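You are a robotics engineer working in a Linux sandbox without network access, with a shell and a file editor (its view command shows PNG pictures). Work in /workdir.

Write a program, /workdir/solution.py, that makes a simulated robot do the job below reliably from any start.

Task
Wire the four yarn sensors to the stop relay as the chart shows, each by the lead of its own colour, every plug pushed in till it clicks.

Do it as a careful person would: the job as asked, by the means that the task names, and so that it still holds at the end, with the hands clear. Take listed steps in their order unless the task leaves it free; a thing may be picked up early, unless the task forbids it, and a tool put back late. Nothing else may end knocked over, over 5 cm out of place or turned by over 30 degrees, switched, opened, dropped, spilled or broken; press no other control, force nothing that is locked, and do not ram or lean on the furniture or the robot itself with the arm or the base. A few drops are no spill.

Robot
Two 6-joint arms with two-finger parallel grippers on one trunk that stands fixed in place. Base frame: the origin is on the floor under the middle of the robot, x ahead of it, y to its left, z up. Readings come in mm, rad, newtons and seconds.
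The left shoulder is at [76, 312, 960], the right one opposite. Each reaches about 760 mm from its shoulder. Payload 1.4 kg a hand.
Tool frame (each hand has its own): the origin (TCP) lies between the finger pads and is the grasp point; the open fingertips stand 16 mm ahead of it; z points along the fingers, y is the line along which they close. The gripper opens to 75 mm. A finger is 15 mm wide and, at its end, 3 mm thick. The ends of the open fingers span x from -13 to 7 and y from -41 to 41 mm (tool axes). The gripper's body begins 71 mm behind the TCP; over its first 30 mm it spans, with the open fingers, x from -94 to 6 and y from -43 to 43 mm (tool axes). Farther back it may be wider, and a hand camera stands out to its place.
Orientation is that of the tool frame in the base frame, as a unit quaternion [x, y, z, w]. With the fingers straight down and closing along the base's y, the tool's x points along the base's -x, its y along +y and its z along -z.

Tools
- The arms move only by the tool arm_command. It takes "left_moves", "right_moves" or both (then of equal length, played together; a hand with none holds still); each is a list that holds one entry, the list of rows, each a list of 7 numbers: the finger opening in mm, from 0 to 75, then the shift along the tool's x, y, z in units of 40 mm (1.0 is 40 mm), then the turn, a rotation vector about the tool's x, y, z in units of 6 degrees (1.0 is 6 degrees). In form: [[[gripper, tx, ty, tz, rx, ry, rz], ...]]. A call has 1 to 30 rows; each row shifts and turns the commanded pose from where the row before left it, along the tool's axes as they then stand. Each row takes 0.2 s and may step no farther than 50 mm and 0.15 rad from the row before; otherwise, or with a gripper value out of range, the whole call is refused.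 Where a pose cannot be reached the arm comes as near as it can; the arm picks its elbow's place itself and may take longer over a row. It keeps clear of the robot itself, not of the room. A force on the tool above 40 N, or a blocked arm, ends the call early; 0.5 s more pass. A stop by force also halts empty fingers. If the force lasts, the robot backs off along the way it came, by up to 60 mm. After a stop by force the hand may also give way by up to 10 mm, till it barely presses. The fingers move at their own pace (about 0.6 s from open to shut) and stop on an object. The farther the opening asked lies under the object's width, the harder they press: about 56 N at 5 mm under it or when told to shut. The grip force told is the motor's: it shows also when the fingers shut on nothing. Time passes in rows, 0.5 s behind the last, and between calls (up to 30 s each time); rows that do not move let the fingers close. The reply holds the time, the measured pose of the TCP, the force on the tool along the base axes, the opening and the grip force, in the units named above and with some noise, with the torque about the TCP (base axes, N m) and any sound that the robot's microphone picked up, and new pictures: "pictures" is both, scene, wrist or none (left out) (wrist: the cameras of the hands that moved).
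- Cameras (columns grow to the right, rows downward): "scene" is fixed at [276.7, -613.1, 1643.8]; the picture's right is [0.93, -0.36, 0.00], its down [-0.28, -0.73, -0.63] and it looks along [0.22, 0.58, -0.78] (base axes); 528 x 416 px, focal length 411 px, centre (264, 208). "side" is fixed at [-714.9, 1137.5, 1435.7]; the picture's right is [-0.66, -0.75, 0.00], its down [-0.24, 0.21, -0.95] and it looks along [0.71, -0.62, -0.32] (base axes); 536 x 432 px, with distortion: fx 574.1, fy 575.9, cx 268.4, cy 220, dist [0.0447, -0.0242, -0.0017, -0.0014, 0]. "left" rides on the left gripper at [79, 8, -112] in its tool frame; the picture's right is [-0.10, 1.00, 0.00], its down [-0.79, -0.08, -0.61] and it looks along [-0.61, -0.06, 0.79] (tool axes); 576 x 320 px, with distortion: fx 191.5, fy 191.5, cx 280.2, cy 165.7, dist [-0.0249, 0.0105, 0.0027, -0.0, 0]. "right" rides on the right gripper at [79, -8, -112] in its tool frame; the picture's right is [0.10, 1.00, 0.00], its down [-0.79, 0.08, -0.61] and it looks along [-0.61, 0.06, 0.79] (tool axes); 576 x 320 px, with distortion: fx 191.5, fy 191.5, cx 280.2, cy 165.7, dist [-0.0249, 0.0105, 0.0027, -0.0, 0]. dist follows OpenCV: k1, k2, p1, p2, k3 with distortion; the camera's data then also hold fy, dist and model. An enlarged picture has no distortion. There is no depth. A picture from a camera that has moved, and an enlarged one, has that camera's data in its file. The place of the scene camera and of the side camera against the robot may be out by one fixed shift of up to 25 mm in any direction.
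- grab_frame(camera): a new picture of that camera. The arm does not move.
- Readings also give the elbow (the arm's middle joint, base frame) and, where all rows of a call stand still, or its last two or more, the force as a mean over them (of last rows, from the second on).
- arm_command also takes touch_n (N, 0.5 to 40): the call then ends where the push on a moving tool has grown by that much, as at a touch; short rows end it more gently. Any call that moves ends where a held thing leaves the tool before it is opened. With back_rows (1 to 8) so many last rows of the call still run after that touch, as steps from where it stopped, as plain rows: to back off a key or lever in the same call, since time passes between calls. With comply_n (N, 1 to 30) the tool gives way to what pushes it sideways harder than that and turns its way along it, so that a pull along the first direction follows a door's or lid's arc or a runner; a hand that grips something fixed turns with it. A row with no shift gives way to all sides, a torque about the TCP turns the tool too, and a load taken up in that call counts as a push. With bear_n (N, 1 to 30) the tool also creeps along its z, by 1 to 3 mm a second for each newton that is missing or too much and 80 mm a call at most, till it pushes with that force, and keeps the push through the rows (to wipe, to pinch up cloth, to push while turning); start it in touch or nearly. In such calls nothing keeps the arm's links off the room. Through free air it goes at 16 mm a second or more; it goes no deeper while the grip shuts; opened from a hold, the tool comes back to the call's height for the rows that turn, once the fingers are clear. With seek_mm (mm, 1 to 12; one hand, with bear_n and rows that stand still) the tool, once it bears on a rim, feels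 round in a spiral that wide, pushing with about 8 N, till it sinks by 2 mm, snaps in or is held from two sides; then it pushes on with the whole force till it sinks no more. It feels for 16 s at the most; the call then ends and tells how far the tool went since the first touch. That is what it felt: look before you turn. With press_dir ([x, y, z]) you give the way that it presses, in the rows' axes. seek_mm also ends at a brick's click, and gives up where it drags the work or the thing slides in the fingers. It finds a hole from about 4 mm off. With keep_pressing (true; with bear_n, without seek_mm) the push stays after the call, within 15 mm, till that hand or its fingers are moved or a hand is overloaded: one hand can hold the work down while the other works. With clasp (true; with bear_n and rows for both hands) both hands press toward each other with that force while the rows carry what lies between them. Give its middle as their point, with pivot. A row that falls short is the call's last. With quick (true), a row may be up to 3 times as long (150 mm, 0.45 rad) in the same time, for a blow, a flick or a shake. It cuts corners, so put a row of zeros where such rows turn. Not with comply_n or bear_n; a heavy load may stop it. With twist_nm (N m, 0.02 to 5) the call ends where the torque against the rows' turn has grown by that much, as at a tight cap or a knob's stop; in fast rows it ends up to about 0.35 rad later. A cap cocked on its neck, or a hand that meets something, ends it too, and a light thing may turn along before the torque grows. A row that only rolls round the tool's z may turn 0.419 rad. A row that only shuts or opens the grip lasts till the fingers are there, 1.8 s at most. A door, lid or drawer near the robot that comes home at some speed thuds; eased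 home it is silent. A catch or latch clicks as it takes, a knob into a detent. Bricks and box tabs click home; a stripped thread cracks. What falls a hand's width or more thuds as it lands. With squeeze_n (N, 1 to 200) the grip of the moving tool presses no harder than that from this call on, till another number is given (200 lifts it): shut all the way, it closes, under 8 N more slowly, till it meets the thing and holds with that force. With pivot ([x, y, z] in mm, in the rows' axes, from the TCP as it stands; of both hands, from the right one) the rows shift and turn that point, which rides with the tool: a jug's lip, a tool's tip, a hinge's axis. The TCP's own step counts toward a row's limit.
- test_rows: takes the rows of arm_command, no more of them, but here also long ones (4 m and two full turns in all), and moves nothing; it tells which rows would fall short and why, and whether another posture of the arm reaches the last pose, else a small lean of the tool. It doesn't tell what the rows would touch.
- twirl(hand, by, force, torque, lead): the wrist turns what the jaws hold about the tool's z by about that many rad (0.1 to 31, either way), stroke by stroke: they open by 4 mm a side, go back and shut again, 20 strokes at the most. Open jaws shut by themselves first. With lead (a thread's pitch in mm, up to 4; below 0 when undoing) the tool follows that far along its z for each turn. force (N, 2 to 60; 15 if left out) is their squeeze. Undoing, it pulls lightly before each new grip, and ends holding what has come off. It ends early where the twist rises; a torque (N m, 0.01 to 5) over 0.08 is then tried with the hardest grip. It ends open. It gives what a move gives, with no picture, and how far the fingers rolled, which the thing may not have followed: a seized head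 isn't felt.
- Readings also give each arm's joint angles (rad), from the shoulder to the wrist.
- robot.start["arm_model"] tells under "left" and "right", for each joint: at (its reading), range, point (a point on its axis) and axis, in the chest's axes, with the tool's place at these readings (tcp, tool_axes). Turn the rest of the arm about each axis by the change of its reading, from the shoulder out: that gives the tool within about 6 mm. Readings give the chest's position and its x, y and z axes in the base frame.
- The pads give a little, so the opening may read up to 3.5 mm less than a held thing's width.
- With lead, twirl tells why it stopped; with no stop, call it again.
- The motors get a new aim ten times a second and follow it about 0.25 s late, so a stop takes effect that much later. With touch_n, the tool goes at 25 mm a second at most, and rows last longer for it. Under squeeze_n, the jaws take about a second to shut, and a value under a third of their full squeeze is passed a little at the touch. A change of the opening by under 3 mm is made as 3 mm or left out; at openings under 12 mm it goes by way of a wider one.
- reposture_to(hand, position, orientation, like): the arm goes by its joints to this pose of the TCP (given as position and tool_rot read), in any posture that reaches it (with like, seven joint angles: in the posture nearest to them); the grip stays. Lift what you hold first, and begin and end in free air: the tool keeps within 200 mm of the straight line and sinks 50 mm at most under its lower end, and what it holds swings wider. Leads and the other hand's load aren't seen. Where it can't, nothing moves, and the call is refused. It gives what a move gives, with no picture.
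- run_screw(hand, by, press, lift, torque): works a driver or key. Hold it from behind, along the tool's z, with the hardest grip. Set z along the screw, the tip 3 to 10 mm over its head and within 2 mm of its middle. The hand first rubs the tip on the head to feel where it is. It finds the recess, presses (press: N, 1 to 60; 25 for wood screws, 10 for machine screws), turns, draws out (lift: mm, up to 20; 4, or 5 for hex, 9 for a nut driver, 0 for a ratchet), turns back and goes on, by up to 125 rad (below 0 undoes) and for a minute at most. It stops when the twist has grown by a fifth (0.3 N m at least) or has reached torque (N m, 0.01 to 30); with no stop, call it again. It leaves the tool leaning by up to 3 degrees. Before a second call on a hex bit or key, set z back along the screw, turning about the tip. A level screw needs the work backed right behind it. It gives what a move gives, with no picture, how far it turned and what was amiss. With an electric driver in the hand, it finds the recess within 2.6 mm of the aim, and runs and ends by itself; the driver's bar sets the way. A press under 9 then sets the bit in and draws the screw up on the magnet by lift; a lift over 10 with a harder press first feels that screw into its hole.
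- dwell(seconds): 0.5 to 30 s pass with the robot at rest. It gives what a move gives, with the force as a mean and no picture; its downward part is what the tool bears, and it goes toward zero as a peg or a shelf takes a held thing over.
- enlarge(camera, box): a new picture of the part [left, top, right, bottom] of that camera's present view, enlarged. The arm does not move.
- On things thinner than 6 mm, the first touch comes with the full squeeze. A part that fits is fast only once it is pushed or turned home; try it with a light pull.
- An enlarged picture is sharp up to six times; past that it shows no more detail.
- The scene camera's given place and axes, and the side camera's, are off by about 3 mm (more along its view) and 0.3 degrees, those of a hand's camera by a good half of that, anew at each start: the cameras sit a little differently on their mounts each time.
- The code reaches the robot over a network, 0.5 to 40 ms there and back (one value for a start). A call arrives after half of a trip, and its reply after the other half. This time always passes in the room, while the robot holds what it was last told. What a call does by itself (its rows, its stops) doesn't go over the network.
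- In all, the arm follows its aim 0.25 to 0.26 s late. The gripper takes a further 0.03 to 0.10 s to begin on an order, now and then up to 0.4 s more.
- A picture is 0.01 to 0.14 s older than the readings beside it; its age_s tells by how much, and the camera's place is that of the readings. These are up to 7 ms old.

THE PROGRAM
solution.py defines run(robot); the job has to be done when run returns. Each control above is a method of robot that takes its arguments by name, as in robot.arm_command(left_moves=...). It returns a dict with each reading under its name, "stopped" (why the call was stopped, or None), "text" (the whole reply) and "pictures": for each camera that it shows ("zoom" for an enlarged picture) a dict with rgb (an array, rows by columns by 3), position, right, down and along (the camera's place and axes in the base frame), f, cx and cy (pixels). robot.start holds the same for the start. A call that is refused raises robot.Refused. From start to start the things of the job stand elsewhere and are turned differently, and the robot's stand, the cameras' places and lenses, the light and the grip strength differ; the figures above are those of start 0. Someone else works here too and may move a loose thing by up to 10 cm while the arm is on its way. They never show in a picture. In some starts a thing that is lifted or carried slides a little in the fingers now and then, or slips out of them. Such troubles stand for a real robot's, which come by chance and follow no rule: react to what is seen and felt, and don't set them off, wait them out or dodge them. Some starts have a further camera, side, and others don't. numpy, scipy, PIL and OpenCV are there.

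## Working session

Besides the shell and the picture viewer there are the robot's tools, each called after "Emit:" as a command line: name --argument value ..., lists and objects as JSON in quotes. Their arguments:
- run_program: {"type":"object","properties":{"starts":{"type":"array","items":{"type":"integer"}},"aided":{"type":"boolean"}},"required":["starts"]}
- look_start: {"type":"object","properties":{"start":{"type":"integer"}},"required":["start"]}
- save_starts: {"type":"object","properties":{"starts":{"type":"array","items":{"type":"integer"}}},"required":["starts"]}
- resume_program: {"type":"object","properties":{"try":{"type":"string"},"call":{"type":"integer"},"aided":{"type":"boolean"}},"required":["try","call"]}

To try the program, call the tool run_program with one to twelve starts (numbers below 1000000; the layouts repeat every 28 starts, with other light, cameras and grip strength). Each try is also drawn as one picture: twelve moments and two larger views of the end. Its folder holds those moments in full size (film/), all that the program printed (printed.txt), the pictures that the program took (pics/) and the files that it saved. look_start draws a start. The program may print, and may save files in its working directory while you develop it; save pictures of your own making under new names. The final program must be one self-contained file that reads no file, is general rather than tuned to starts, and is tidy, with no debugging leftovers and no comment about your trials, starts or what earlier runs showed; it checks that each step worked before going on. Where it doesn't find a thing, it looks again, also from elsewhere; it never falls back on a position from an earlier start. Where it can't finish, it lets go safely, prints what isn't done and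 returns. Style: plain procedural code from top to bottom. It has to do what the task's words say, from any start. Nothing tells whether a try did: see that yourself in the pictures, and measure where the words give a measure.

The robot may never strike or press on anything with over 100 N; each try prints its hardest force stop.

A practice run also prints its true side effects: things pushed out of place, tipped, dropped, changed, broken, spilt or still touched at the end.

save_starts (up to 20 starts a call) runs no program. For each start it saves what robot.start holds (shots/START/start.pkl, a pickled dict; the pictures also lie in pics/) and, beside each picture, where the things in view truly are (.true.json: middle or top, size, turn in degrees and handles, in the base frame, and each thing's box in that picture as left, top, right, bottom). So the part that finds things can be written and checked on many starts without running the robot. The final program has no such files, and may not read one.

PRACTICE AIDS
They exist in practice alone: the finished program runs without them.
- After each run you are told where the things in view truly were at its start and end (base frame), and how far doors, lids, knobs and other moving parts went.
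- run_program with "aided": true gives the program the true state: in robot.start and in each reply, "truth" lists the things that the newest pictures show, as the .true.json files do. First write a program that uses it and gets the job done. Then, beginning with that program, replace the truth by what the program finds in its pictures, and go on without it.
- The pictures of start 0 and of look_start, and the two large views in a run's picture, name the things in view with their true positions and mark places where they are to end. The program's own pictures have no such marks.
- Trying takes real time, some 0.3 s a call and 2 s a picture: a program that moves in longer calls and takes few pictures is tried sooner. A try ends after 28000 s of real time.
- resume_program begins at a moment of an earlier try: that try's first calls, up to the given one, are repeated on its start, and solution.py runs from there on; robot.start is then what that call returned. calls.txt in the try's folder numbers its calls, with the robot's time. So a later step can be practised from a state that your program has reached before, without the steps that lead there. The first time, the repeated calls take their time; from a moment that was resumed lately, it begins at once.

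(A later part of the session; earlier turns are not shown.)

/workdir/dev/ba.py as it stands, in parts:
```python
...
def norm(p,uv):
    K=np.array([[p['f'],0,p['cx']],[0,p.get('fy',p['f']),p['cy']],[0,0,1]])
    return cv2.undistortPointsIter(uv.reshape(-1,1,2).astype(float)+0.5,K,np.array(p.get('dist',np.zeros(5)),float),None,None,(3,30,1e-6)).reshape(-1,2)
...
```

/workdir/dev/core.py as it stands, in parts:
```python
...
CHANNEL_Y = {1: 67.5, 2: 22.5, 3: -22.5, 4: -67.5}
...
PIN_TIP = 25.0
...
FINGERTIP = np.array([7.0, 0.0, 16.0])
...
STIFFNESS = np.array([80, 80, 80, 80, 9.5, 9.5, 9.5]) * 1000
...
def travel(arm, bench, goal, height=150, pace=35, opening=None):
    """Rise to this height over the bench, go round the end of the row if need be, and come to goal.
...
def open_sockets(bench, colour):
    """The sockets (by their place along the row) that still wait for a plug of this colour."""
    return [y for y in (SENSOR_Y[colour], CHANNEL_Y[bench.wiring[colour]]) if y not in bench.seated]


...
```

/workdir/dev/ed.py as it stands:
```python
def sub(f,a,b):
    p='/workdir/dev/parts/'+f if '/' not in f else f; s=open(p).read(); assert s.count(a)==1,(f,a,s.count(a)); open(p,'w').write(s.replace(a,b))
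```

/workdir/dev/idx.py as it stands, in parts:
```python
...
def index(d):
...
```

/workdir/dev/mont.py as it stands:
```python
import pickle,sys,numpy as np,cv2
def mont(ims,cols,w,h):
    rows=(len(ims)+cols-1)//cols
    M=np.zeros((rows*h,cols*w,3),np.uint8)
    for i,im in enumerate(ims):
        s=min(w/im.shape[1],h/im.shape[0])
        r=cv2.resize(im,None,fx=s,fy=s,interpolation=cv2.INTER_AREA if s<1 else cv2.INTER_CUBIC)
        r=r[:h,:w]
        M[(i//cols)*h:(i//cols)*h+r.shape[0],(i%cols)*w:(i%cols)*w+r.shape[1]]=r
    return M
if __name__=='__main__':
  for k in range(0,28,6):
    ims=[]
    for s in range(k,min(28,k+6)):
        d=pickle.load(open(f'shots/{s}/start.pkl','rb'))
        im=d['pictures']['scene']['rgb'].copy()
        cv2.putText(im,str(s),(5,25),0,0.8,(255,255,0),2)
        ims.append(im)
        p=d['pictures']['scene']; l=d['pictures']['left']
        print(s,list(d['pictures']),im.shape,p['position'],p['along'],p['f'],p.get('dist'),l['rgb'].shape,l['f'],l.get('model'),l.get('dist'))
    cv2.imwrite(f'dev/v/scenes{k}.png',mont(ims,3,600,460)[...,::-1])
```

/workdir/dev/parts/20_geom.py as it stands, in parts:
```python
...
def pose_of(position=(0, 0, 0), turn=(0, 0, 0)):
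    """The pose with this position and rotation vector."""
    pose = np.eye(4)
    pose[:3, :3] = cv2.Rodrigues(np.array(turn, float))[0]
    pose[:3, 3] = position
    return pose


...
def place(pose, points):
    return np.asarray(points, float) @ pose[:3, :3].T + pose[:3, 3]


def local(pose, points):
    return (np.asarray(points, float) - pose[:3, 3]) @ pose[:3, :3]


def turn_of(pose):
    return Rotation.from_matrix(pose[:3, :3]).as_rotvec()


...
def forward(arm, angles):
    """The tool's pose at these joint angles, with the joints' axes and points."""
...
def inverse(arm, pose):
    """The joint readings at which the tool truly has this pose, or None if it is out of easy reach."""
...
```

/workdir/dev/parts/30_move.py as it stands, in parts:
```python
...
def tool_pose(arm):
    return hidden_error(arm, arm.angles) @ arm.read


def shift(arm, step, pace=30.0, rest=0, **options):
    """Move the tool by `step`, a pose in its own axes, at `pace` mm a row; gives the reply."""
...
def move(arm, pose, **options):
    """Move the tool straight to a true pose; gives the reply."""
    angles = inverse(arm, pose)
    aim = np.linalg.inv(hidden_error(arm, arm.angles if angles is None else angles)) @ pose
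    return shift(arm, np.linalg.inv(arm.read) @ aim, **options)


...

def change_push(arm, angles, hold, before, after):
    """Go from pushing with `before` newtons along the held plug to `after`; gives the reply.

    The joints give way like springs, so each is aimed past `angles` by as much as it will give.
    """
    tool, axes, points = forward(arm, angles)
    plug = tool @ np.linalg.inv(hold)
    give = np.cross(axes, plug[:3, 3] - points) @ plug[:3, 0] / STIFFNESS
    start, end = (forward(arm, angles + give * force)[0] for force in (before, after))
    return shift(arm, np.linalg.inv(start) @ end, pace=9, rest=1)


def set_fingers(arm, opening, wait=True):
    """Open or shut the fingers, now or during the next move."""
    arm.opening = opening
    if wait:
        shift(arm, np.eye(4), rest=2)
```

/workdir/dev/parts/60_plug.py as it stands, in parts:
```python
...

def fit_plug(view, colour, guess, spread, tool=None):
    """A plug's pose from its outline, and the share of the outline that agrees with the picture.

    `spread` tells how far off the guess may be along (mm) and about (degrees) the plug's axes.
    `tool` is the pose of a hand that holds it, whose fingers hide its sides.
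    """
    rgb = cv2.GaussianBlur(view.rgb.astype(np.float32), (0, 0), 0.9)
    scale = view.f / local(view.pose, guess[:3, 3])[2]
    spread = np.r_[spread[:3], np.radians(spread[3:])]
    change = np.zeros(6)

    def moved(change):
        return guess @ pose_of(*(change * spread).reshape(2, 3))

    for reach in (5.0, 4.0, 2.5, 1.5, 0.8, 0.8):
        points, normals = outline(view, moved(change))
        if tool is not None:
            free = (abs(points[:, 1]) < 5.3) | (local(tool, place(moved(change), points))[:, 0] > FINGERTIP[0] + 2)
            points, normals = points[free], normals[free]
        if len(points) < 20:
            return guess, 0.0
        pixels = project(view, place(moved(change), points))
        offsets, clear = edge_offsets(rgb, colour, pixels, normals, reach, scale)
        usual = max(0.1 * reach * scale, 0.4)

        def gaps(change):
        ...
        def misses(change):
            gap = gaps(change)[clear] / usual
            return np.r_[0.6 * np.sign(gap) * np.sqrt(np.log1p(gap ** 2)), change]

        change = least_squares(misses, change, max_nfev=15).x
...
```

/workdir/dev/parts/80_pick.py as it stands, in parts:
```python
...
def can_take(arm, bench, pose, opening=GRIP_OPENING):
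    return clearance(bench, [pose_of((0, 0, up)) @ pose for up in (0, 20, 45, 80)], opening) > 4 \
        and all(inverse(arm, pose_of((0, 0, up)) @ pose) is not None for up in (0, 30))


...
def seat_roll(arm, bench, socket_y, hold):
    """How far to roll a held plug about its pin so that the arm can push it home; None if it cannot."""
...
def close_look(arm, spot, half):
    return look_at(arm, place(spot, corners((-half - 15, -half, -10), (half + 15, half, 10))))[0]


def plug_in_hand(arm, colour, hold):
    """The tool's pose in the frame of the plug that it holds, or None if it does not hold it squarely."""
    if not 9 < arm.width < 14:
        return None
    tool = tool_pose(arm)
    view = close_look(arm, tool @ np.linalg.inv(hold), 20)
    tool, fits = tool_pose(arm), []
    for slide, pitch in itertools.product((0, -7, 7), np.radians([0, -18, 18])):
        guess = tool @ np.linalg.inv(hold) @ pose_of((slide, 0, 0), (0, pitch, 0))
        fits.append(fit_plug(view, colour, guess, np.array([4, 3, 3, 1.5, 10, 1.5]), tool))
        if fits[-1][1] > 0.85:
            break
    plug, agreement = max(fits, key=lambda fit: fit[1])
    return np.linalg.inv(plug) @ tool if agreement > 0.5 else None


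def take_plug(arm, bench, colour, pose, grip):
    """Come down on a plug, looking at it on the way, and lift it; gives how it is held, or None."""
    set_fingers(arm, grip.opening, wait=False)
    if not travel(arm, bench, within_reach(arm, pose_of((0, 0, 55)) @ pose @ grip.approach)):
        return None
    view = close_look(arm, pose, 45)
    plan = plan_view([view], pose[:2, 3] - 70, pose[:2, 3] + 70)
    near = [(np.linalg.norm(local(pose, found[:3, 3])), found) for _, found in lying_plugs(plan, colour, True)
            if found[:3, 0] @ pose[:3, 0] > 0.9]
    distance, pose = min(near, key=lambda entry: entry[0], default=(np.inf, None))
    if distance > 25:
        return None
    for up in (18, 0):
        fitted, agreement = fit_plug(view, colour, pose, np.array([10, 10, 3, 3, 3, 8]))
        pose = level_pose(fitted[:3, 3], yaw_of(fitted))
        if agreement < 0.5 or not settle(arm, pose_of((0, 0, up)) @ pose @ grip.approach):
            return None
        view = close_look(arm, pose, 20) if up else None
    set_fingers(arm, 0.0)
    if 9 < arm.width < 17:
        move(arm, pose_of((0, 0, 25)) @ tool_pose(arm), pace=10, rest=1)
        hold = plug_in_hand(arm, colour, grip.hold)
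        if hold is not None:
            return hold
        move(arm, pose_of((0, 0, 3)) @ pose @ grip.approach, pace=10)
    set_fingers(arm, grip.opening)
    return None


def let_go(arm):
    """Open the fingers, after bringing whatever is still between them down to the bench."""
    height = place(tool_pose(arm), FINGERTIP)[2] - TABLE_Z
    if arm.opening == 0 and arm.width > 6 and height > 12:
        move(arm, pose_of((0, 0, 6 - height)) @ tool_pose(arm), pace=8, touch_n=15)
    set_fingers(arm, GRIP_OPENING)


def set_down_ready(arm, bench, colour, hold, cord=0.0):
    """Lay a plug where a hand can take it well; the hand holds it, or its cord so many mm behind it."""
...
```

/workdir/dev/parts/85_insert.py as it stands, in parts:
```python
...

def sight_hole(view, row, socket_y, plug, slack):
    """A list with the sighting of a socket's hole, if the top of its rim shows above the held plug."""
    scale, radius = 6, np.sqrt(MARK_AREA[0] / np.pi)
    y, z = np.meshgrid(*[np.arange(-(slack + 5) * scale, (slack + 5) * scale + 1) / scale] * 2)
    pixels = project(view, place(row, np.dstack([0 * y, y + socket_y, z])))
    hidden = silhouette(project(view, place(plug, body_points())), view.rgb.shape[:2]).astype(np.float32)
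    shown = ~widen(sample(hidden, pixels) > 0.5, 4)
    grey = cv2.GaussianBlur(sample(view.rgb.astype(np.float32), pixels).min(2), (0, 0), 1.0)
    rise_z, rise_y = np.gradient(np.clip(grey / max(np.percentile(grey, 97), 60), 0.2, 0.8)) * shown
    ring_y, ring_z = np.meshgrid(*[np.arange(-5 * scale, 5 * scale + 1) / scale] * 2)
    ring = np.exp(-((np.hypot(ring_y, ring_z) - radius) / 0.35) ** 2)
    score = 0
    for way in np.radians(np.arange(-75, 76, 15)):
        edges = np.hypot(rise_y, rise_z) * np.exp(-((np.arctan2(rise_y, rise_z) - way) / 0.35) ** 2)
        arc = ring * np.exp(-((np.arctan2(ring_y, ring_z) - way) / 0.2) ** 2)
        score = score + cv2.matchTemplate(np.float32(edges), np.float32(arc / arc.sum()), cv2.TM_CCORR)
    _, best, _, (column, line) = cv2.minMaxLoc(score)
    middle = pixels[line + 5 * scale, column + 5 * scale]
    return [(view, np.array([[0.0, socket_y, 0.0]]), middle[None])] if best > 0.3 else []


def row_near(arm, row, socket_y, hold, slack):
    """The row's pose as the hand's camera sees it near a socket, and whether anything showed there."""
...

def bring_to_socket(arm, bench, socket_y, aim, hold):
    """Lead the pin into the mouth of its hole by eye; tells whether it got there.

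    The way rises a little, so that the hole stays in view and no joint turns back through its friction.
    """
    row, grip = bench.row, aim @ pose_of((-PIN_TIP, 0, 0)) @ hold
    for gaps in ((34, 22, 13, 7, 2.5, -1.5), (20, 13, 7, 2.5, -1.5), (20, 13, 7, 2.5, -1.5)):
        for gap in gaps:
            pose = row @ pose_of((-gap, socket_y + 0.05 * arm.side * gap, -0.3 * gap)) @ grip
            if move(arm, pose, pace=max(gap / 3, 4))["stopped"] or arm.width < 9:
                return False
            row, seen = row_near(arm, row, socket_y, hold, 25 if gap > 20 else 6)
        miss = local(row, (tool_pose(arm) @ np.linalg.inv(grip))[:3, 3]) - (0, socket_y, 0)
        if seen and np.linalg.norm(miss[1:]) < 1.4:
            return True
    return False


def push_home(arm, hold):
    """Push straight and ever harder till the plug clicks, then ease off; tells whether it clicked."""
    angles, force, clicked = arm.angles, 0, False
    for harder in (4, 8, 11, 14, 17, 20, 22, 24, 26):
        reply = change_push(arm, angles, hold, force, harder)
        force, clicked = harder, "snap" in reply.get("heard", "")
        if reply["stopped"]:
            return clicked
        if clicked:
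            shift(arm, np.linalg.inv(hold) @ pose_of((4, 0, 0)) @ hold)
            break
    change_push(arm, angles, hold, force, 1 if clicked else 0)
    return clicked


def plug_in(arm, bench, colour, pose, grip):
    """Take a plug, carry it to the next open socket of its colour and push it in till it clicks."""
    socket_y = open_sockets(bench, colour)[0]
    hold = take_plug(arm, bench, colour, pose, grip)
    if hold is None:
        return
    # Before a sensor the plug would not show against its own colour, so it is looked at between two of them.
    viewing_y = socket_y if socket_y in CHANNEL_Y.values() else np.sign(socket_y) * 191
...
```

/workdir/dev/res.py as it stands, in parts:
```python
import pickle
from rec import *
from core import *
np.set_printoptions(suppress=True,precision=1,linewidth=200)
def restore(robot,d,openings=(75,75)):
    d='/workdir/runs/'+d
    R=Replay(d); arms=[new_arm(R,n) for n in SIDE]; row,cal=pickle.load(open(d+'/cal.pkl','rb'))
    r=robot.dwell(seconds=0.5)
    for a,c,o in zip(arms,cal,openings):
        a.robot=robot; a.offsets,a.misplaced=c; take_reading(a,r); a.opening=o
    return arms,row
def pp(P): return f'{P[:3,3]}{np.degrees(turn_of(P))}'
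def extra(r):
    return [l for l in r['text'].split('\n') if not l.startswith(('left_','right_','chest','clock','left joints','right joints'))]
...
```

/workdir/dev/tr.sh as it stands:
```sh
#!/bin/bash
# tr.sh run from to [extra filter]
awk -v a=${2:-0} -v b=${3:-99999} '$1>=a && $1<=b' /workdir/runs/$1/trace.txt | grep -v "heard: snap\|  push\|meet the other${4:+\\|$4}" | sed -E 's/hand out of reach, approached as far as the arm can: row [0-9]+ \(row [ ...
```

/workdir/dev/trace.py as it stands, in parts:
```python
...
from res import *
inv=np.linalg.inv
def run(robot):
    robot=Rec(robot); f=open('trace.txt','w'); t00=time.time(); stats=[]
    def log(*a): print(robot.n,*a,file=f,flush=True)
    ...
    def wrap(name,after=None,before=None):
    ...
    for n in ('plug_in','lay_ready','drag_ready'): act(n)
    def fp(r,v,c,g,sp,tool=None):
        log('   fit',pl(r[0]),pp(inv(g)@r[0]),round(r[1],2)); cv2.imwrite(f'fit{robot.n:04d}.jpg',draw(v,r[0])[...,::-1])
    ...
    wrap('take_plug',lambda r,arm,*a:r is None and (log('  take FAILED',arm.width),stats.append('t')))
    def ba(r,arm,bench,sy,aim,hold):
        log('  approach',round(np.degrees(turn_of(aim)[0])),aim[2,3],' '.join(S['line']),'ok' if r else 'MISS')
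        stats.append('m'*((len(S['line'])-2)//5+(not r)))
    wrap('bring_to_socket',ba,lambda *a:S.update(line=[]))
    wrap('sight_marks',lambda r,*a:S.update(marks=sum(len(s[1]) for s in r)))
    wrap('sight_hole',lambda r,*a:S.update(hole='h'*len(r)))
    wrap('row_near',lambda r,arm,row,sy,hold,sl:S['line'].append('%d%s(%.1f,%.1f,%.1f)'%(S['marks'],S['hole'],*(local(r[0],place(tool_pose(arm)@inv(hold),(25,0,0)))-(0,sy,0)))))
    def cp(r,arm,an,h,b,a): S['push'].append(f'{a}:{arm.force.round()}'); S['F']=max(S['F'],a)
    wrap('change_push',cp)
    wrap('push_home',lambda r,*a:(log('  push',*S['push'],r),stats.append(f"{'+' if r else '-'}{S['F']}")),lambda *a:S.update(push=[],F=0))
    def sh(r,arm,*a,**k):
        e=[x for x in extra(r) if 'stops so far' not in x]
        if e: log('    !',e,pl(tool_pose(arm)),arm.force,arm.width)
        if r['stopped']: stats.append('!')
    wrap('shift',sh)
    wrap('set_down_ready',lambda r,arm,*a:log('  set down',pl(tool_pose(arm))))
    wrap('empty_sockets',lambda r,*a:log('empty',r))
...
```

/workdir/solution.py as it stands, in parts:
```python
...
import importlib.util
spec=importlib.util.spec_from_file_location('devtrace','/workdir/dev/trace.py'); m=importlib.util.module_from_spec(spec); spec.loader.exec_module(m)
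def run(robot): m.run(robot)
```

```bash
cd /workdir/dev && cp -r parts parts_021 && cat > e40.py <<'EOF'
from ed import sub
import re
def between(f,a,b,new):
    p='/workdir/dev/parts/'+f; s=open(p).read(); i=s.index(a); j=s.index(b,i) if b else len(s); open(p,'w').write(s[:i]+new+s[j:])
between('30_move.py','def change_push','def set_fingers','''def pushing_aim(arm, angles, hold, force):
    """Where to aim the tool so that it pushes with this force along the held plug, which set out from `angles`.

    The joints give way like springs, so each is aimed past its place by as much as it will give.
    """
    tool, axes, points = forward(arm, angles)
    plug = tool @ np.linalg.inv(hold)
    give = np.cross(axes, plug[:3, 3] - points) @ plug[:3, 0] / STIFFNESS
    gone = local(plug, (forward(arm, arm.angles)[0] @ np.linalg.inv(hold))[:3, 3])[0]
    return pose_of(gone * plug[:3, 0]) @ forward(arm, angles + give * force)[0]


''')
sub('60_plug.py','''    `spread` tells how far off the guess may be along (mm) and about (degrees) the plug's axes.
    `tool` is the pose of a hand that holds it, whose fingers hide its sides.
''','''    `spread` tells how far off the guess may be along (mm) and about (degrees) the plug's axes, `depth` how far
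    along the line of sight.  `tool` is the pose of a hand that holds the plug, whose fingers hide its sides.
''')
sub('60_plug.py','def fit_plug(view, colour, guess, spread, tool=None):','def fit_plug(view, colour, guess, spread, tool=None, depth=20.0):')
sub('60_plug.py','''            return np.r_[0.6 * np.sign(gap) * np.sqrt(np.log1p(gap ** 2)), change]
''','''            farther = np.diff([np.linalg.norm(pose[:3, 3] - view.pose[:3, 3]) for pose in (guess, moved(change))])
            return np.r_[0.6 * np.sign(gap) * np.sqrt(np.log1p(gap ** 2)), change, farther / depth]
''')
sub('60_plug.py','FINGERTIP[0] + 2)','FINGERTIP[0])')
sub('80_pick.py','''        and all(inverse(arm, pose_of((0, 0, up)) @ pose) is not None for up in (0, 30))''',
'''        and all(inverse(arm, pose_of(spare) @ pose) is not None for spare in ((0, 0, 0), (15, 0, 0), (0, 0, 30)))''')
between('80_pick.py','def plug_in_hand','def take_plug','''def plug_in_hand(arm, colour, hold):
    """The tool's pose in the frame of the plug that it holds, or None if it does not hold it squarely.

    A picture tells the plug's distance only roughly, so that is kept from `hold` unless the plug has slid.
    """
    if not 9 < arm.width < 14:
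        return None
    view = close_look(arm, tool_pose(arm) @ np.linalg.inv(hold), 20)
    tool, spread = tool_pose(arm), (4, 3, 3, 1.5, 10, 1.5)
    guess = tool @ np.linalg.inv(hold)
    plug, agreement = fit_plug(view, colour, guess, spread, tool, 0.3)
    if agreement < 0.7 or np.linalg.norm(plug[:3, 3] - guess[:3, 3]) > 3:
        for slide, pitch in itertools.product((0, -7, 7), np.radians([0, -18, 18])):
            fit = fit_plug(view, colour, guess @ pose_of((slide, 0, 0), (0, pitch, 0)), spread, tool)
            if fit[1] > agreement + 0.08:
                plug, agreement = fit
    return np.linalg.inv(plug) @ tool if agreement > 0.5 else None


''')
sub('80_pick.py','np.array([10, 10, 3, 3, 3, 8])','(10, 10, 3, 3, 3, 8)')
sub('80_pick.py','''    set_fingers(arm, 0.0)
    if 9 < arm.width < 17:
        move(arm, pose_of((0, 0, 25)) @ tool_pose(arm), pace=10, rest=1)
        hold = plug_in_hand(arm, colour, grip.hold)
''','''    miss = local(pose, place(tool_pose(arm), FINGERTIP)) - place(grip.hold, FINGERTIP)
    set_fingers(arm, 0.0)
    if 9 < arm.width < 17:
        move(arm, pose_of((0, 0, 25)) @ tool_pose(arm), pace=10, rest=1)
        hold = plug_in_hand(arm, colour, pose_of(miss * (1, 0, 1)) @ grip.hold)
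''')
between('85_insert.py','def bring_to_socket',None,'''def bring_to_socket(arm, bench, socket_y, aim, hold):
    """Lead the pin into the mouth of its hole by eye; gives the row's pose as seen from there, or None.

    The way rises a little, so that the hole stays in view and no joint turns back through its friction.
    """
    def before_hole(gap):
        return row @ pose_of((-gap, socket_y + 0.05 * arm.side * gap, -0.3 * gap)) @ aim \\
            @ pose_of((-PIN_TIP, 0, 0)) @ hold

    row, seen, let_pass = bench.row, False, np.eye(4)
    for gap in (34, 22, 13, 7, 3, 0):
        if move(arm, before_hole(gap) @ let_pass, pace=max(gap / 3, 4))["stopped"] or arm.width < 9:
            return None
        if gap:
            row, seen = row_near(arm, row, socket_y, hold, 25 if gap > 20 else 6)
        if gap < 20:
            # The joints stick and slip, so only a part of each small miss is made good.
            let_pass = between(np.eye(4), np.linalg.inv(before_hole(gap)) @ tool_pose(arm), 0.4)
    return row if seen else None


def push_home(arm, row, socket_y, hold):
    """Touch, then push straight and ever harder till the plug clicks, and ease off.

    Gives whether it clicked, and `hold` with the plug at the distance that the touch showed.
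    """
    angles, felt = arm.angles, hold
    aim = forward(arm, angles)[0]
    for force in (3, 9, 13, 16, 19, 21, 23, 25):
        before, aim = aim, pushing_aim(arm, angles, hold, force)
        reply = shift(arm, np.linalg.inv(before) @ aim, pace=9, rest=1)
        clicked = "snap" in reply.get("heard", "")
        if reply["stopped"]:
            return clicked, felt
        if clicked:
            break
        if felt is hold:
            row, _ = row_near(arm, row, socket_y, hold, 6)
            eye = (hold @ arm.camera)[:3, 3]
            felt = pose_of(eye / eye[0] * local(row, pin_tip(arm, hold))[0]) @ hold
            if np.linalg.norm(local(row, pin_tip(arm, felt)) - (0, socket_y, 1)) > 4:
                break
    shift(arm, np.linalg.inv(aim) @ pushing_aim(arm, angles, hold, 0), pace=12, rest=1)
    return clicked, felt


def plug_in(arm, bench, colour, pose, grip):
    """Take a plug, carry it to the next open socket of its colour and push it in till it clicks."""
    socket_y = open_sockets(bench, colour)[0]
    hold = take_plug(arm, bench, colour, pose, grip)
    if hold is None:
        return
    # Before a sensor the plug would not show against its own colour, so it is looked at between two of them.
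    viewing_y = socket_y if socket_y in CHANNEL_Y.values() else np.sign(socket_y) * 191
    roll = seat_roll(arm, bench, socket_y, hold)
    for up in (0, 0, 1, -1, 0):
        if roll is None or not travel(arm, bench, bench.row @ pose_of((-85, viewing_y, 15), (roll, 0, 0)) @ hold,
                                      75, pace=18):
            break
        seen = plug_in_hand(arm, colour, hold)
        if seen is None:
            break
        hold, roll = seen, seat_roll(arm, bench, socket_y, seen)
        if roll is None:
            break
        row = bring_to_socket(arm, bench, socket_y, pose_of((0, 0, up), (roll, 0, 0)), hold)
        clicked, hold = (False, hold) if row is None else push_home(arm, row, socket_y, hold)
        if clicked:
            set_fingers(arm, 22.0)
            move(arm, tool_pose(arm) @ pose_of((0, 0, -45)), pace=12)
            bench.seated.add(socket_y)
            return
        shift(arm, np.linalg.inv(hold) @ pose_of((-30, 0, 0)) @ hold, pace=10)
    if arm.width > 6:
        set_down_ready(arm, bench, colour, hold)
    let_go(arm)
''')
sub('85_insert.py','def sight_hole(','''def pin_tip(arm, hold):
    return place(tool_pose(arm) @ np.linalg.inv(hold), (PIN_TIP, 0, 0))


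def sight_hole(''')
T='/workdir/dev/trace.py'
s=open(T).read()
i=s.index("    def ba(r,arm"); j=s.index("    def sh(r,arm")
s=s[:i]+'''    def ba(r,arm,bench,sy,aim,hold):
        log('  approach',round(np.degrees(turn_of(aim)[0])),aim[2,3],' '.join(S['line']),'ok' if r is not None else 'MISS')
        stats.append('m'*(r is None))
    wrap('bring_to_socket',ba,lambda *a:S.update(line=[]))
    wrap('sight_marks',lambda r,*a:S.update(marks=sum(len(s[1]) for s in r)))
    wrap('sight_hole',lambda r,*a:S.update(hole='h'*len(r)))
    wrap('row_near',lambda r,arm,row,sy,hold,sl:S['line'].append('%d%s(%.1f,%.1f,%.1f)'%(S['marks'],S['hole'],*(local(r[0],place(tool_pose(arm)@inv(hold),(25,0,0)))-(0,sy,0)))))
    def cp(r,arm,an,h,F):
        g=local(forward(arm,an)[0]@inv(h),(forward(arm,arm.angles)[0]@inv(h))[:3,3])[0]
        S['push'].append('%.1f[%.0f,%.0f,%.0f] %d:'%(g,*arm.force,F)); S['F']=max(S['F'],F)
    wrap('pushing_aim',cp)
    def ph(r,arm,row,sy,hold):
        if r[0] and TRUTH: core.row_near(arm,row,sy,hold,6)
        log('  push',''.join(S['push']),arm.force.round()); log('  touch',*S['line'],r[0],S['F']); stats.append(f"{'+' if r[0] else '-'}{S['F']}")
    wrap('push_home',ph,lambda *a:S.update(push=[],F=0,line=[]))
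'''+s[j:]
s=s.replace("inv=np.linalg.inv\n","inv=np.linalg.inv; TRUTH=1\n").replace("def fp(r,v,c,g,sp,tool=None):","def fp(r,v,c,g,sp,tool=None,depth=0):")
open(T,'w').write(s)
EOF
python3 e40.py && cat >> ed.py <<'EOF'
def between(f,a,b,new):
    p='/workdir/dev/parts/'+f; s=open(p).read(); i=s.index(a); j=s.index(b,i) if b else len(s); open(p,'w').write(s[:i]+new+s[j:])
EOF
bash build.sh && python3 -c "import core, trace" ; cat ../solution.py
```

```text
import sys
sys.path.insert(0,'/workdir/dev')
import importlib.util
spec=importlib.util.spec_from_file_location('devtrace','/workdir/dev/trace.py'); m=importlib.util.module_from_spec(spec); spec.loader.exec_module(m)
def run(robot): m.run(robot)
```

```bash
cd /workdir && ls runs | tail -3 && grep -c "pushing_aim" dev/core.py dev/trace.py && cd dev && python3 -m pyflakes core.py 2>&1 | head; python3 -c "import core; print('ok')"
```

```text
021_start0
021_start13
021_start21
dev/core.py:3
dev/trace.py:1
python3.13: No module named pyflakes
ok
```

Emit:
run_program --starts '[21,9,23]'

```text
start 21: the program crashed; ended at 705 s after 650 calls; force stops 2, the hardest at 53 N; side effects: none; picture: runs/022_start21/film.png
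truly, at the start (base frame, mm): red lead middle [439.0, 389.0, 742.0]; red plug middle [572.0, 417.0, 746.0], turned -87.0 degrees; red plug middle [574.0, 370.0, 746.0], turned -84.0 degrees; yellow lead middle [515.0, 360.0, 743.0]; yellow plug middle [634.0, 408.0, 746.0], turned -85.0 degrees; yellow plug middle [659.0, 367.0, 746.0], turned -80.0 degrees; green lead middle [660.0, -160.0, 742.0]; green plug middle [784.0, -220.0, 746.0], turned -126.0 degrees; green plug middle [757.0, -257.0, 746.0], turned -126.0 degrees; blue lead middle [552.0, -474.0, 742.0]; blue plug middle [647.0, -375.0, 746.0], turned -53.0 degrees; blue plug middle [674.0, -412.0, 746.0], turned -53.0 degrees
truly, at the end (base frame, mm): red lead middle [367.0, 177.0, 757.0]; red plug middle [474.0, 73.0, 779.0], turned -90.0 degrees; red plug middle [474.0, 278.0, 780.0], turned -89.0 degrees; yellow lead middle [371.0, 96.0, 755.0]; yellow plug middle [474.0, -17.0, 779.0], turned -91.0 degrees; yellow plug middle [474.0, 204.0, 779.0], turned -90.0 degrees; green lead middle [452.0, -196.0, 757.0]; green plug middle [472.0, -105.0, 780.0], turned -87.0 degrees; green plug middle [445.0, -161.0, 746.0], turned -83.0 degrees; blue lead middle [372.0, -78.0, 758.0]; blue plug middle [473.0, -177.0, 779.0], turned -92.0 degrees; blue plug middle [475.0, 27.0, 780.0], turned -89.0 degrees
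 y+16 yD y+16 r+13 r+13 b+13 b+16 gD g+13 gD gD gD gD! gD g!! gD gt gt gD gt gt 964s
Traceback (most recent call last):
  File "solution.py", line 5, in run
    def run(robot): m.run(robot)
                    ~~~~~^^^^^^^
  File "/workdir/dev/trace.py", line 61, in run
    try: core.run(robot)
         ~~~~~~~~^^^^^^^
  File "/workdir/dev/core.py", line 1130, in run
    if not colours or not next_step(arm, bench, colours):
                          ~~~~~~~~~^^^^^^^^^^^^^^^^^^^^^
  File "/workdir/dev/core.py", line 1087, in next_step
    seen += survey(arm, bench, station, colours)
            ~~~~~~^^^^^^^^^^^^^^^^^^^^^^^^^^^^^^
  File "/workdir/dev/trace.py", line 14, in w
    r=fn(*a,**k)
  File "/workdir/dev/core.py", line 697, in survey
    plan = plan_view(look_at(arm, area, 3.0), area.min(0) - 40, area.max(0) + 40)
                     ~~~~~~~^^^^^^^^^^^^^^^^
  File "/workdir/dev/core.py", line 262, in look_at
    return [enlarged(arm, np.r_[middle - half, middle + half]) for middle in itertools.product(*middles)]
            ~~~~~~~~^^^^^^^^^^^^^^^^^^^^^^^^^^^^^^^^^^^^^^^^^^
  File "/workdir/dev/core.py", line 245, in enlarged
    picture = arm.robot.enlarge(camera=arm.name, box=[int(round(b)) for b in box])["pictures"]["zoom"]
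              ~~~~~~~~~~~~~~~~~^^^^^^^^^^^^^^^^^^^^^^^^^^^^^^^^^^^^^^^^^^^^^^^^^^^
  File "/workdir/dev/rec.py", line 14, in call
    if s.n>int(open('/workdir/dev/cap.txt').read()): raise RuntimeError('call cap')
                                                     ^^^^^^^^^^^^^^^^^^^^^^^^^^^^^^
RuntimeError: call cap

start 9: the program ran to its end; ended at 460 s after 408 calls; force stops 0; side effects: none; picture: runs/022_start9/film.png
truly, at the start (base frame, mm): red lead middle [497.0, 449.0, 742.0]; red plug middle [634.0, 446.0, 746.0], turned -101.0 degrees; red plug middle [625.0, 400.0, 746.0], turned -101.0 degrees; yellow lead middle [503.0, 278.0, 743.0]; yellow plug middle [601.0, 255.0, 746.0], turned -68.0 degrees; yellow plug middle [618.0, 213.0, 746.0], turned -68.0 degrees; green lead middle [495.0, -286.0, 742.0]; green plug middle [624.0, -235.0, 746.0], turned -86.0 degrees; green plug middle [627.0, -281.0, 746.0], turned -86.0 degrees; blue lead middle [557.0, -422.0, 742.0]; blue plug middle [694.0, -428.0, 746.0], turned -102.0 degrees; blue plug middle [684.0, -473.0, 746.0], turned -102.0 degrees
truly, at the end (base frame, mm): red lead middle [367.0, 129.0, 756.0]; red plug middle [474.0, 23.0, 780.0], turned -91.0 degrees; red plug middle [474.0, 228.0, 780.0], turned -89.0 degrees; yellow lead middle [393.0, 57.0, 760.0]; yellow plug middle [474.0, 154.0, 780.0], turned -89.0 degrees; yellow plug middle [474.0, -67.0, 779.0], turned -90.0 degrees; green lead middle [414.0, -44.0, 761.0]; green plug middle [474.0, 67.0, 779.0], turned -88.0 degrees; green plug middle [474.0, -154.0, 779.0], turned -91.0 degrees; blue lead middle [367.0, -128.0, 756.0]; blue plug middle [475.0, -228.0, 780.0], turned -90.0 degrees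; blue plug middle [474.0, -22.0, 780.0], turned -90.0 degrees
Wired, all plugs clicked: red to 2, yellow to 4, green to 1, blue to 3
 y+13 y+13 r+13 r+16 g-3+19 g-25+19 b+13 b+13 608s

start 23: the program ran to its end; ended at 470 s after 401 calls; force stops 0; side effects: none; picture: runs/022_start23/film.png
truly, at the start (base frame, mm): red lead middle [379.0, 287.0, 742.0]; red plug middle [512.0, 320.0, 746.0], turned -86.0 degrees; red plug middle [515.0, 274.0, 746.0], turned -86.0 degrees; yellow lead middle [510.0, 260.0, 771.0]; yellow plug middle [604.0, 340.0, 746.0], turned -59.0 degrees; yellow plug middle [628.0, 301.0, 746.0], turned -59.0 degrees; green lead middle [528.0, -321.0, 742.0]; green plug middle [664.0, -308.0, 746.0], turned -94.0 degrees; green plug middle [661.0, -354.0, 746.0], turned -94.0 degrees; blue lead middle [613.0, -444.0, 742.0]; blue plug middle [732.0, -376.0, 746.0], turned -70.0 degrees; blue plug middle [747.0, -420.0, 746.0], turned -70.0 degrees
truly, at the end (base frame, mm): red lead middle [378.0, 116.0, 767.0]; red plug middle [475.0, 228.0, 780.0], turned -89.0 degrees; red plug middle [474.0, 23.0, 779.0], turned -90.0 degrees; yellow lead middle [356.0, 33.0, 756.0]; yellow plug middle [475.0, 154.0, 780.0], turned -90.0 degrees; yellow plug middle [475.0, -67.0, 779.0], turned -90.0 degrees; green lead middle [369.0, -46.0, 760.0]; green plug middle [475.0, -154.0, 780.0], turned -90.0 degrees; green plug middle [474.0, 67.0, 780.0], turned -88.0 degrees; blue lead middle [367.0, -127.0, 758.0]; blue plug middle [475.0, -228.0, 780.0], turned -90.0 degrees; blue plug middle [474.0, -22.0, 780.0], turned -91.0 degrees
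Wired, all plugs clicked: red to 2, yellow to 4, green to 1, blue to 3
 y+16 y+16 r+16 r-25+13 g+16 g+13 b+16 b+16 597s
```

```bash
cd /workdir && grep -h "  touch" runs/022_start{21,9,23}/trace.txt | cut -c1-120; grep -h "  push" runs/022_start9/trace.txt | cut -c1-220
```

```text
74   touch 5(0.9,-0.2,-0.2) 5(8.4,0.1,-0.2) True 16
133   touch 6(1.0,-0.8,-0.4) 6(8.8,0.4,-0.2) True 16
172   touch 4(2.0,-0.4,0.7) 4(9.2,0.1,-0.2) True 13
212   touch 6(2.1,0.1,1.2) 6(10.3,0.1,-0.5) True 13
254   touch 4(2.0,-0.1,1.6) 4(10.7,0.3,-0.6) True 13
296   touch 4(3.2,0.1,1.4) 4(11.7,-0.2,-0.8) True 16
374   touch 2(0.9,-0.8,0.0) 2(8.3,-0.1,-0.0) True 13
73   touch 5(1.7,0.2,0.6) 5(9.0,-0.2,-0.2) True 13
112   touch 6(1.1,-0.3,0.3) 6(8.4,-0.2,-0.1) True 13
152   touch 4(1.6,-0.4,1.0) 4(10.2,-0.2,-0.5) True 13
192   touch 6(1.7,-0.5,0.6) 6(9.8,-0.1,-0.4) True 16
230   touch 5h(13.4,2.7,15.8) False 3
254   touch 4h(-0.6,0.0,-1.3) 4(7.1,-0.0,0.1) True 19
297   touch 4(5.1,0.7,2.7) False 25
320   touch 4(1.9,-0.2,-0.5) 4(9.3,-1.2,-0.2) True 19
359   touch 3(1.6,0.7,1.2) 3(9.8,0.1,-0.2) True 13
398   touch 3(2.9,0.2,1.5) 2(11.3,0.2,-0.5) True 13
74   touch 5(1.7,0.5,1.8) 5(10.2,0.1,-0.2) True 16
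116   touch 6(2.6,-1.3,-0.1) 6(10.6,-0.1,-0.5) True 16
158   touch 4(2.4,0.4,1.5) 4(10.8,0.2,-0.3) True 16
204   touch 6(3.2,0.3,3.2) False 25
226   touch 6(1.7,-1.0,-0.1) 6(9.1,-0.0,-0.2) True 13
269   touch 4(1.7,-0.1,1.1) 4(9.5,0.2,-0.4) True 16
308   touch 4(4.0,-0.1,0.6) 4(11.4,-0.4,-0.7) True 13
349   touch 3(2.0,-0.2,-0.4) 3(9.7,-0.2,-0.3) True 16
391   touch 3(2.5,-0.6,1.5) 3(10.8,-0.4,-0.5) True 16
73   push 0.0[-2,0,2] 3:3.4[-3,-0,-0] 9:8.6[-8,0,-3] 13:14.1[-17,2,-1] 0: [-3.  1.  2.]
112   push 0.0[-1,1,-0] 3:2.1[-3,-0,0] 9:7.4[-9,1,0] 13:12.8[-12,1,-2] 0: [-2.  2.  0.]
152   push 0.0[-1,0,0] 3:3.9[-3,0,-1] 9:8.6[-9,1,-2] 13:13.8[-13,-0,-2] 0: [-1. -0.  2.]
192   push 0.0[-1,1,0] 3:2.6[-3,1,0] 9:6.1[-7,0,-2] 13:9.8[-14,1,-0] 16:15.0[-17,1,1] 0: [-1.  0.  1.]
230   push 0.0[-1,-0,-1] 3:14.0[0,-1,-0] 0: [-2.  1.  1.]
254   push 0.0[-4,0,2] 3:1.4[-3,-1,1] 9:3.2[-12,-0,2] 13:7.9[-14,-1,-1] 16:11.2[-18,-0,0] 19:13.6[-23,-2,4] 0: [-6. -1.  3.]
297   push 0.0[-2,-2,0] 3:5.1[-4,-1,1] 9:8.2[-11,-1,2] 13:9.2[-16,-2,2] 16:10.5[-18,-4,4] 19:10.7[-26,-7,4] 21:12.3[-25,-5,3] 23:12.3[-28,-6,1] 25:13.4[-28,-2,4] 0: [-3.  0.  1.]
320   push 0.0[-0,-1,-0] 3:3.7[-4,-2,0] 9:8.4[-11,-3,1] 13:10.9[-16,-4,-0] 16:13.8[-18,-3,1] 19:16.4[-22,-2,2] 0: [-4. -1.  3.]
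359   push 0.0[-2,-0,0] 3:3.7[-3,-0,-1] 9:8.9[-11,-1,-2] 13:13.9[-16,-1,0] 0: [-6. -2.  6.]
398   push 0.0[-1,0,-1] 3:3.6[-3,1,-1] 9:10.0[-9,-0,-1] 13:16.3[-17,-4,-1] 0: [-1.  1.  2.]
```

```bash
cd /workdir && dev/tr.sh 022_start21 370 650 "  plan \|approach" | cut -c1-190
```

```text
374   touch 2(0.9,-0.8,0.0) 2(8.3,-0.1,-0.0) True 13
382  survey right 0 []
387  survey right 1 ['g(388,-144|-128)1.45']
387 DRAG_READY r green (418,-87,742|-98) tilt 35 lean,skew [ 0. 30.] 65.0 67.5
396  survey right 0 []
401  survey right 1 ['g(388,-143|-128)1.46']
401 DRAG_READY r green (418,-92,742|-101) tilt -25 lean,skew [-0. -0.] 60.0 67.5
412   set down (350,54,762|155)
418  survey right 0 []
423  survey right 1 ['g(383,-151|-128)1.48']
423 DRAG_READY r green (422,-95,742|-152) tilt -35 lean,skew [-0. -0.] 70.0 67.5
434   set down (340,-13,762|142)
440  survey right 0 []
445  survey right 1 ['g(383,-151|-128)1.47']
445 DRAG_READY r green (422,-101,742|-154) tilt -35 lean,skew [-0. -0.] 65.0 67.5
455     ! ['stopped in row 7 (right hand): the arm was blocked; the commanded pose is now the measured one'] (440,-117,787|109) [ 3.3 -2.   0.1] 0.9
456   set down (431,-119,784|108)
462  survey right 0 []
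467  survey right 1 ['g(390,-158|105)1.21']
467 DRAG_READY r green (383,-215,742|66) tilt 25 lean,skew [0. 0.] 60.0 67.5
478   set down (441,-265,770|3)
484  survey right 0 []
489  survey right 1 ['g(428,-180|-30)1.22']
489 PLUG_IN r green (428,-180|-30) tilt 42 lean,skew [0. 0.]  67.5
492    fit (431,-185,745|-25) [-4.5 -0.2 -1.5][ 2.4  0.2 -2.2] 0.98
495    fit (432,-185,747|-29) [ 0.2 -0.2  2.1][ 1.  -9.8 -4.7] 0.64
500    fit (430,-181,760|-29) [-0.   0.6 -0.3][0.1 0.6 0. ] 0.74
500   hand 12.1 (([-3.3, -0.6, -2.1]), 43)
502     ! ['stopped in row 14 (right hand): the force on the tool passed its limit at 41 N '] (414,-162,799|-26) [ 3.8 -3.5 -2.9] 12.1
504     ! ['stopped in row 8 (right hand): the force on the tool passed its limit at 53 N '] (420,-187,801|8) [  5.8   5.3 -10.5] 12.1
506   set down (426,-188,772|9)
513  survey right 0 []
518  survey right 1 []
523  survey right 2 ['g(440,-159|-7)1.31']
523 DRAG_READY r green (391,-161,742|26) tilt 25 lean,skew [0. 0.] 50.0 67.5
532  survey right 0 []
537  survey right 1 []
542  survey right 2 ['g(440,-160|-7)1.31']
542 PLUG_IN r green (440,-160|-7) tilt 42 lean,skew [  0. -12.]  67.5
545   take FAILED 28.6
551  survey right 0 []
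556  survey right 1 []
561  survey right 2 ['g(440,-160|-7)1.32']
561 PLUG_IN r green (440,-160|-7) tilt 42 lean,skew [  0. -12.]  67.5
564   take FAILED 28.6
570  survey right 0 []
575  survey right 1 []
580  survey right 2 ['g(440,-160|-7)1.31']
580 DRAG_READY r green (390,-154,742|-7) tilt 25 lean,skew [0. 0.] 50.0 67.5
589  survey right 0 []
594  survey right 1 []
599  survey right 2 ['g(440,-160|-7)1.32']
599 PLUG_IN r green (440,-160|-7) tilt 42 lean,skew [  0. -12.]  67.5
602   take FAILED 29.0
608  survey right 0 []
613  survey right 1 []
618  survey right 2 ['g(440,-160|-7)1.32']
618 PLUG_IN r green (440,-160|-7) tilt 42 lean,skew [  0. -12.]  67.5
621   take FAILED 28.8
625 empty {np.float64(67.5)}
628 empty set()
634  survey left 0 []
639  survey left 1 []
644  survey left 2 []
649  survey left 3 []
```

```bash
cd /workdir && ls runs/022_start21/plan* | xargs -n1 basename | tr '\n' ' '; dev/tr.sh 022_start21 296 375 "approach\|   fit" | cut -c1-190; cd runs/022_start21; python3 ../../dev/m.py ../../dev/v/a.png 3 $(ls plan03*.jpg | head -4) plan0467.jpg plan0489.jpg; cat ../../dev/m.py
```

```text
plan0041.jpg plan0082.jpg plan0099.jpg plan0141.jpg plan0180.jpg plan0221.jpg plan0262.jpg plan0304.jpg plan0309.jpg plan0314.jpg plan0319.jpg plan0324.jpg plan0341.jpg plan0382.jpg plan0387.jpg plan0396.jpg plan0401.jpg plan0418.jpg plan0423.jpg plan0440.jpg plan0445.jpg plan0462.jpg plan0467.jpg plan0484.jpg plan0489.jpg plan0513.jpg plan0518.jpg plan0523.jpg plan0532.jpg plan0537.jpg plan0542.jpg plan0551.jpg plan0556.jpg plan0561.jpg plan0570.jpg plan0575.jpg plan0580.jpg plan0589.jpg plan0594.jpg plan0599.jpg plan0608.jpg plan0613.jpg plan0618.jpg plan0634.jpg plan0639.jpg plan0644.jpg plan0649.jpg 296   touch 4(3.2,0.1,1.4) 4(11.7,-0.2,-0.8) True 16
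304  survey right 0 ['g(748,-255|-38)1.45', 'g(774,-218|-38)1.45']
304   plan green (748,-255|-38) None
304   plan green (774,-218|-38) None
309  survey right 1 []
309   plan green (748,-255|-38) None
309   plan green (774,-218|-38) None
314  survey right 2 []
314   plan green (748,-255|-38) None
314   plan green (774,-218|-38) None
319  survey right 3 ['g(775,-220|-38)1.46', 'g(750,-257|-38)1.45']
319   plan green (775,-220|-38) None
319   plan green (748,-255|-38) None
324  survey right 4 ['g(751,-255|-38)1.51', 'g(776,-217|-38)1.48']
324   plan green (751,-255|-38) (np.float32(2.34), 'drag_ready')
324   plan green (776,-217|-38) None
324 DRAG_READY r green (711,-224,742|-38) tilt 44 lean,skew [-0. 30.] 50.0 -154.0
335   set down (545,-288,766|0)
341  survey right 0 ['g(503,-296|23)1.27', 'g(783,-464|105)1.24', 'g(810,-470|53)1.15']
341   plan green (503,-296|23) (np.float64(0.0), 'plug_in')
341   plan green (783,-464|105) None
341 PLUG_IN r green (503,-296|23) tilt 36 lean,skew [0. 0.]  -154.0
352   hand 12.1 (([-5.7, -0.6, -6.1]), 39)
357   hand 12.1 (([-5.6, -0.5, -6.2]), 39)
374   touch 2(0.9,-0.8,0.0) 2(8.3,-0.1,-0.0) True 13
import sys,cv2,numpy as np
sys.path.insert(0,'/workdir/dev')
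from mont import mont
out=sys.argv[1]; cols=int(sys.argv[2]); fs=sys.argv[3:]
ims=[cv2.imread(f) for f in fs]
w=max(i.shape[1] for i in ims); h=max(i.shape[0] for i in ims)
for f,i in zip(fs,ims): cv2.putText(i,f.split('/')[-1][:-4],(3,14),0,0.45,(0,255,255),1)
cv2.imwrite('/workdir/dev/v/'+out+'.png',mont(ims,cols,w,h))
```

View /workdir/dev/v/a.png

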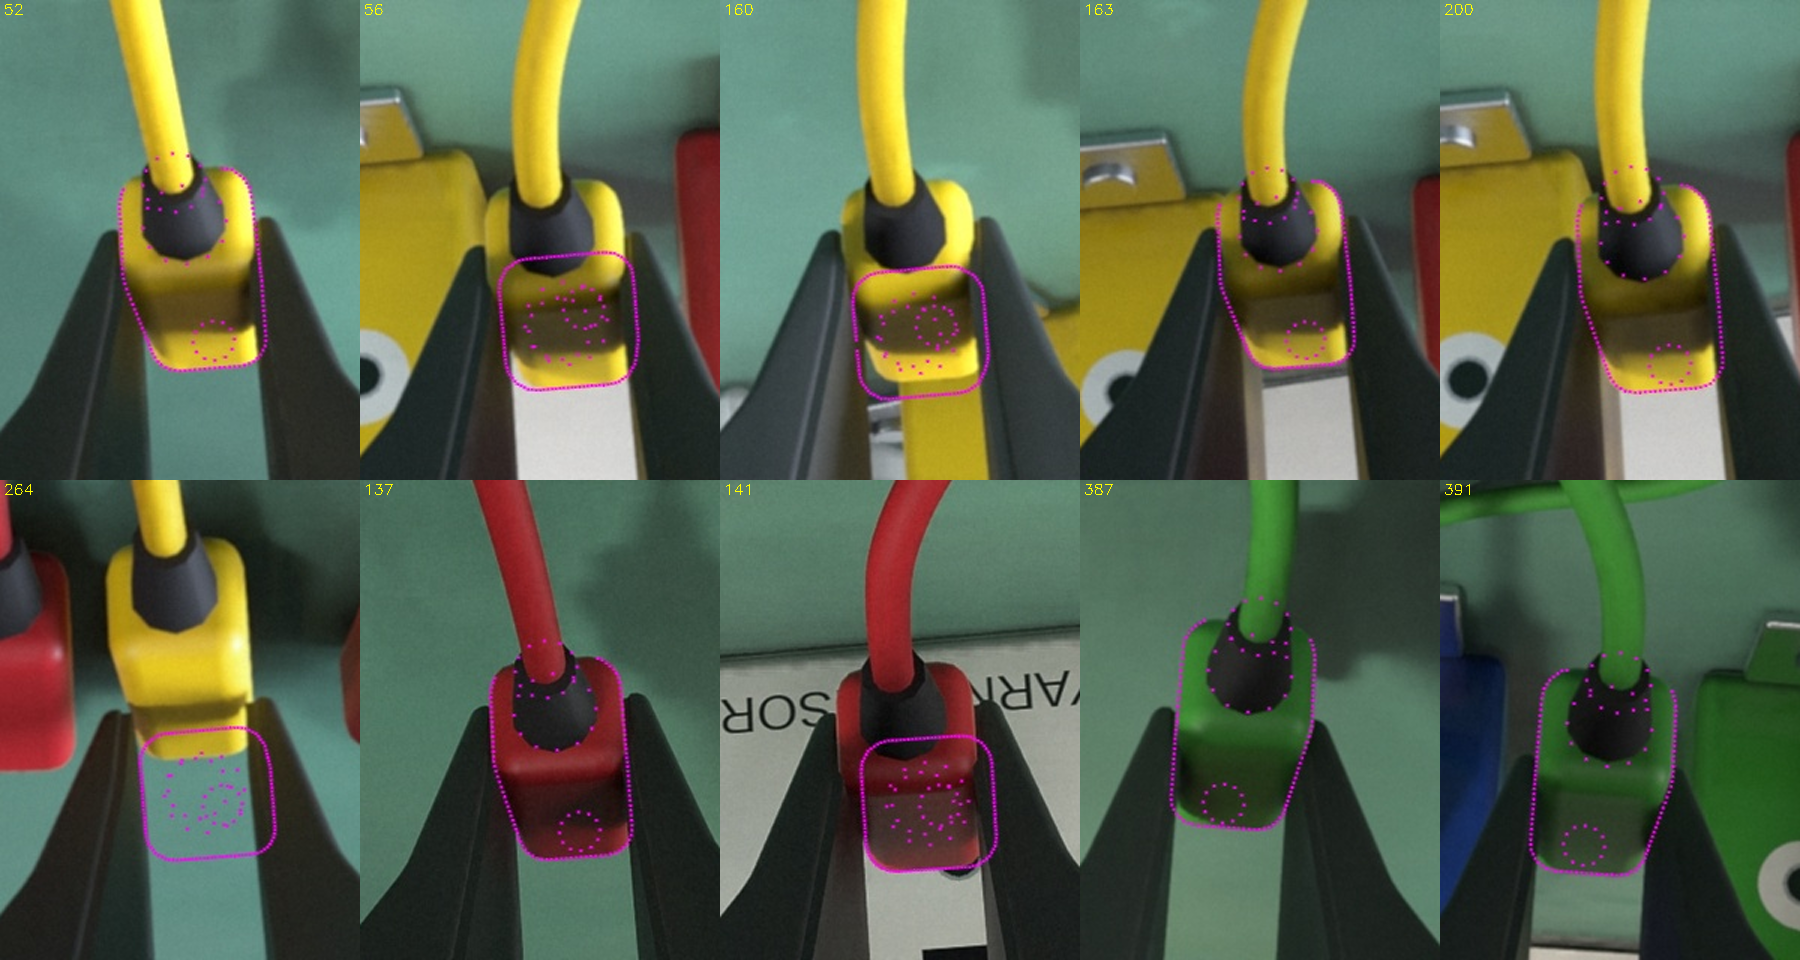

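```bash
cd /workdir/runs/022_start21; python3 ../../dev/m.py a 3 plan0304.jpg plan0341.jpg plan0387.jpg plan0423.jpg plan0467.jpg plan0489.jpg
```

```text
(no output)
```

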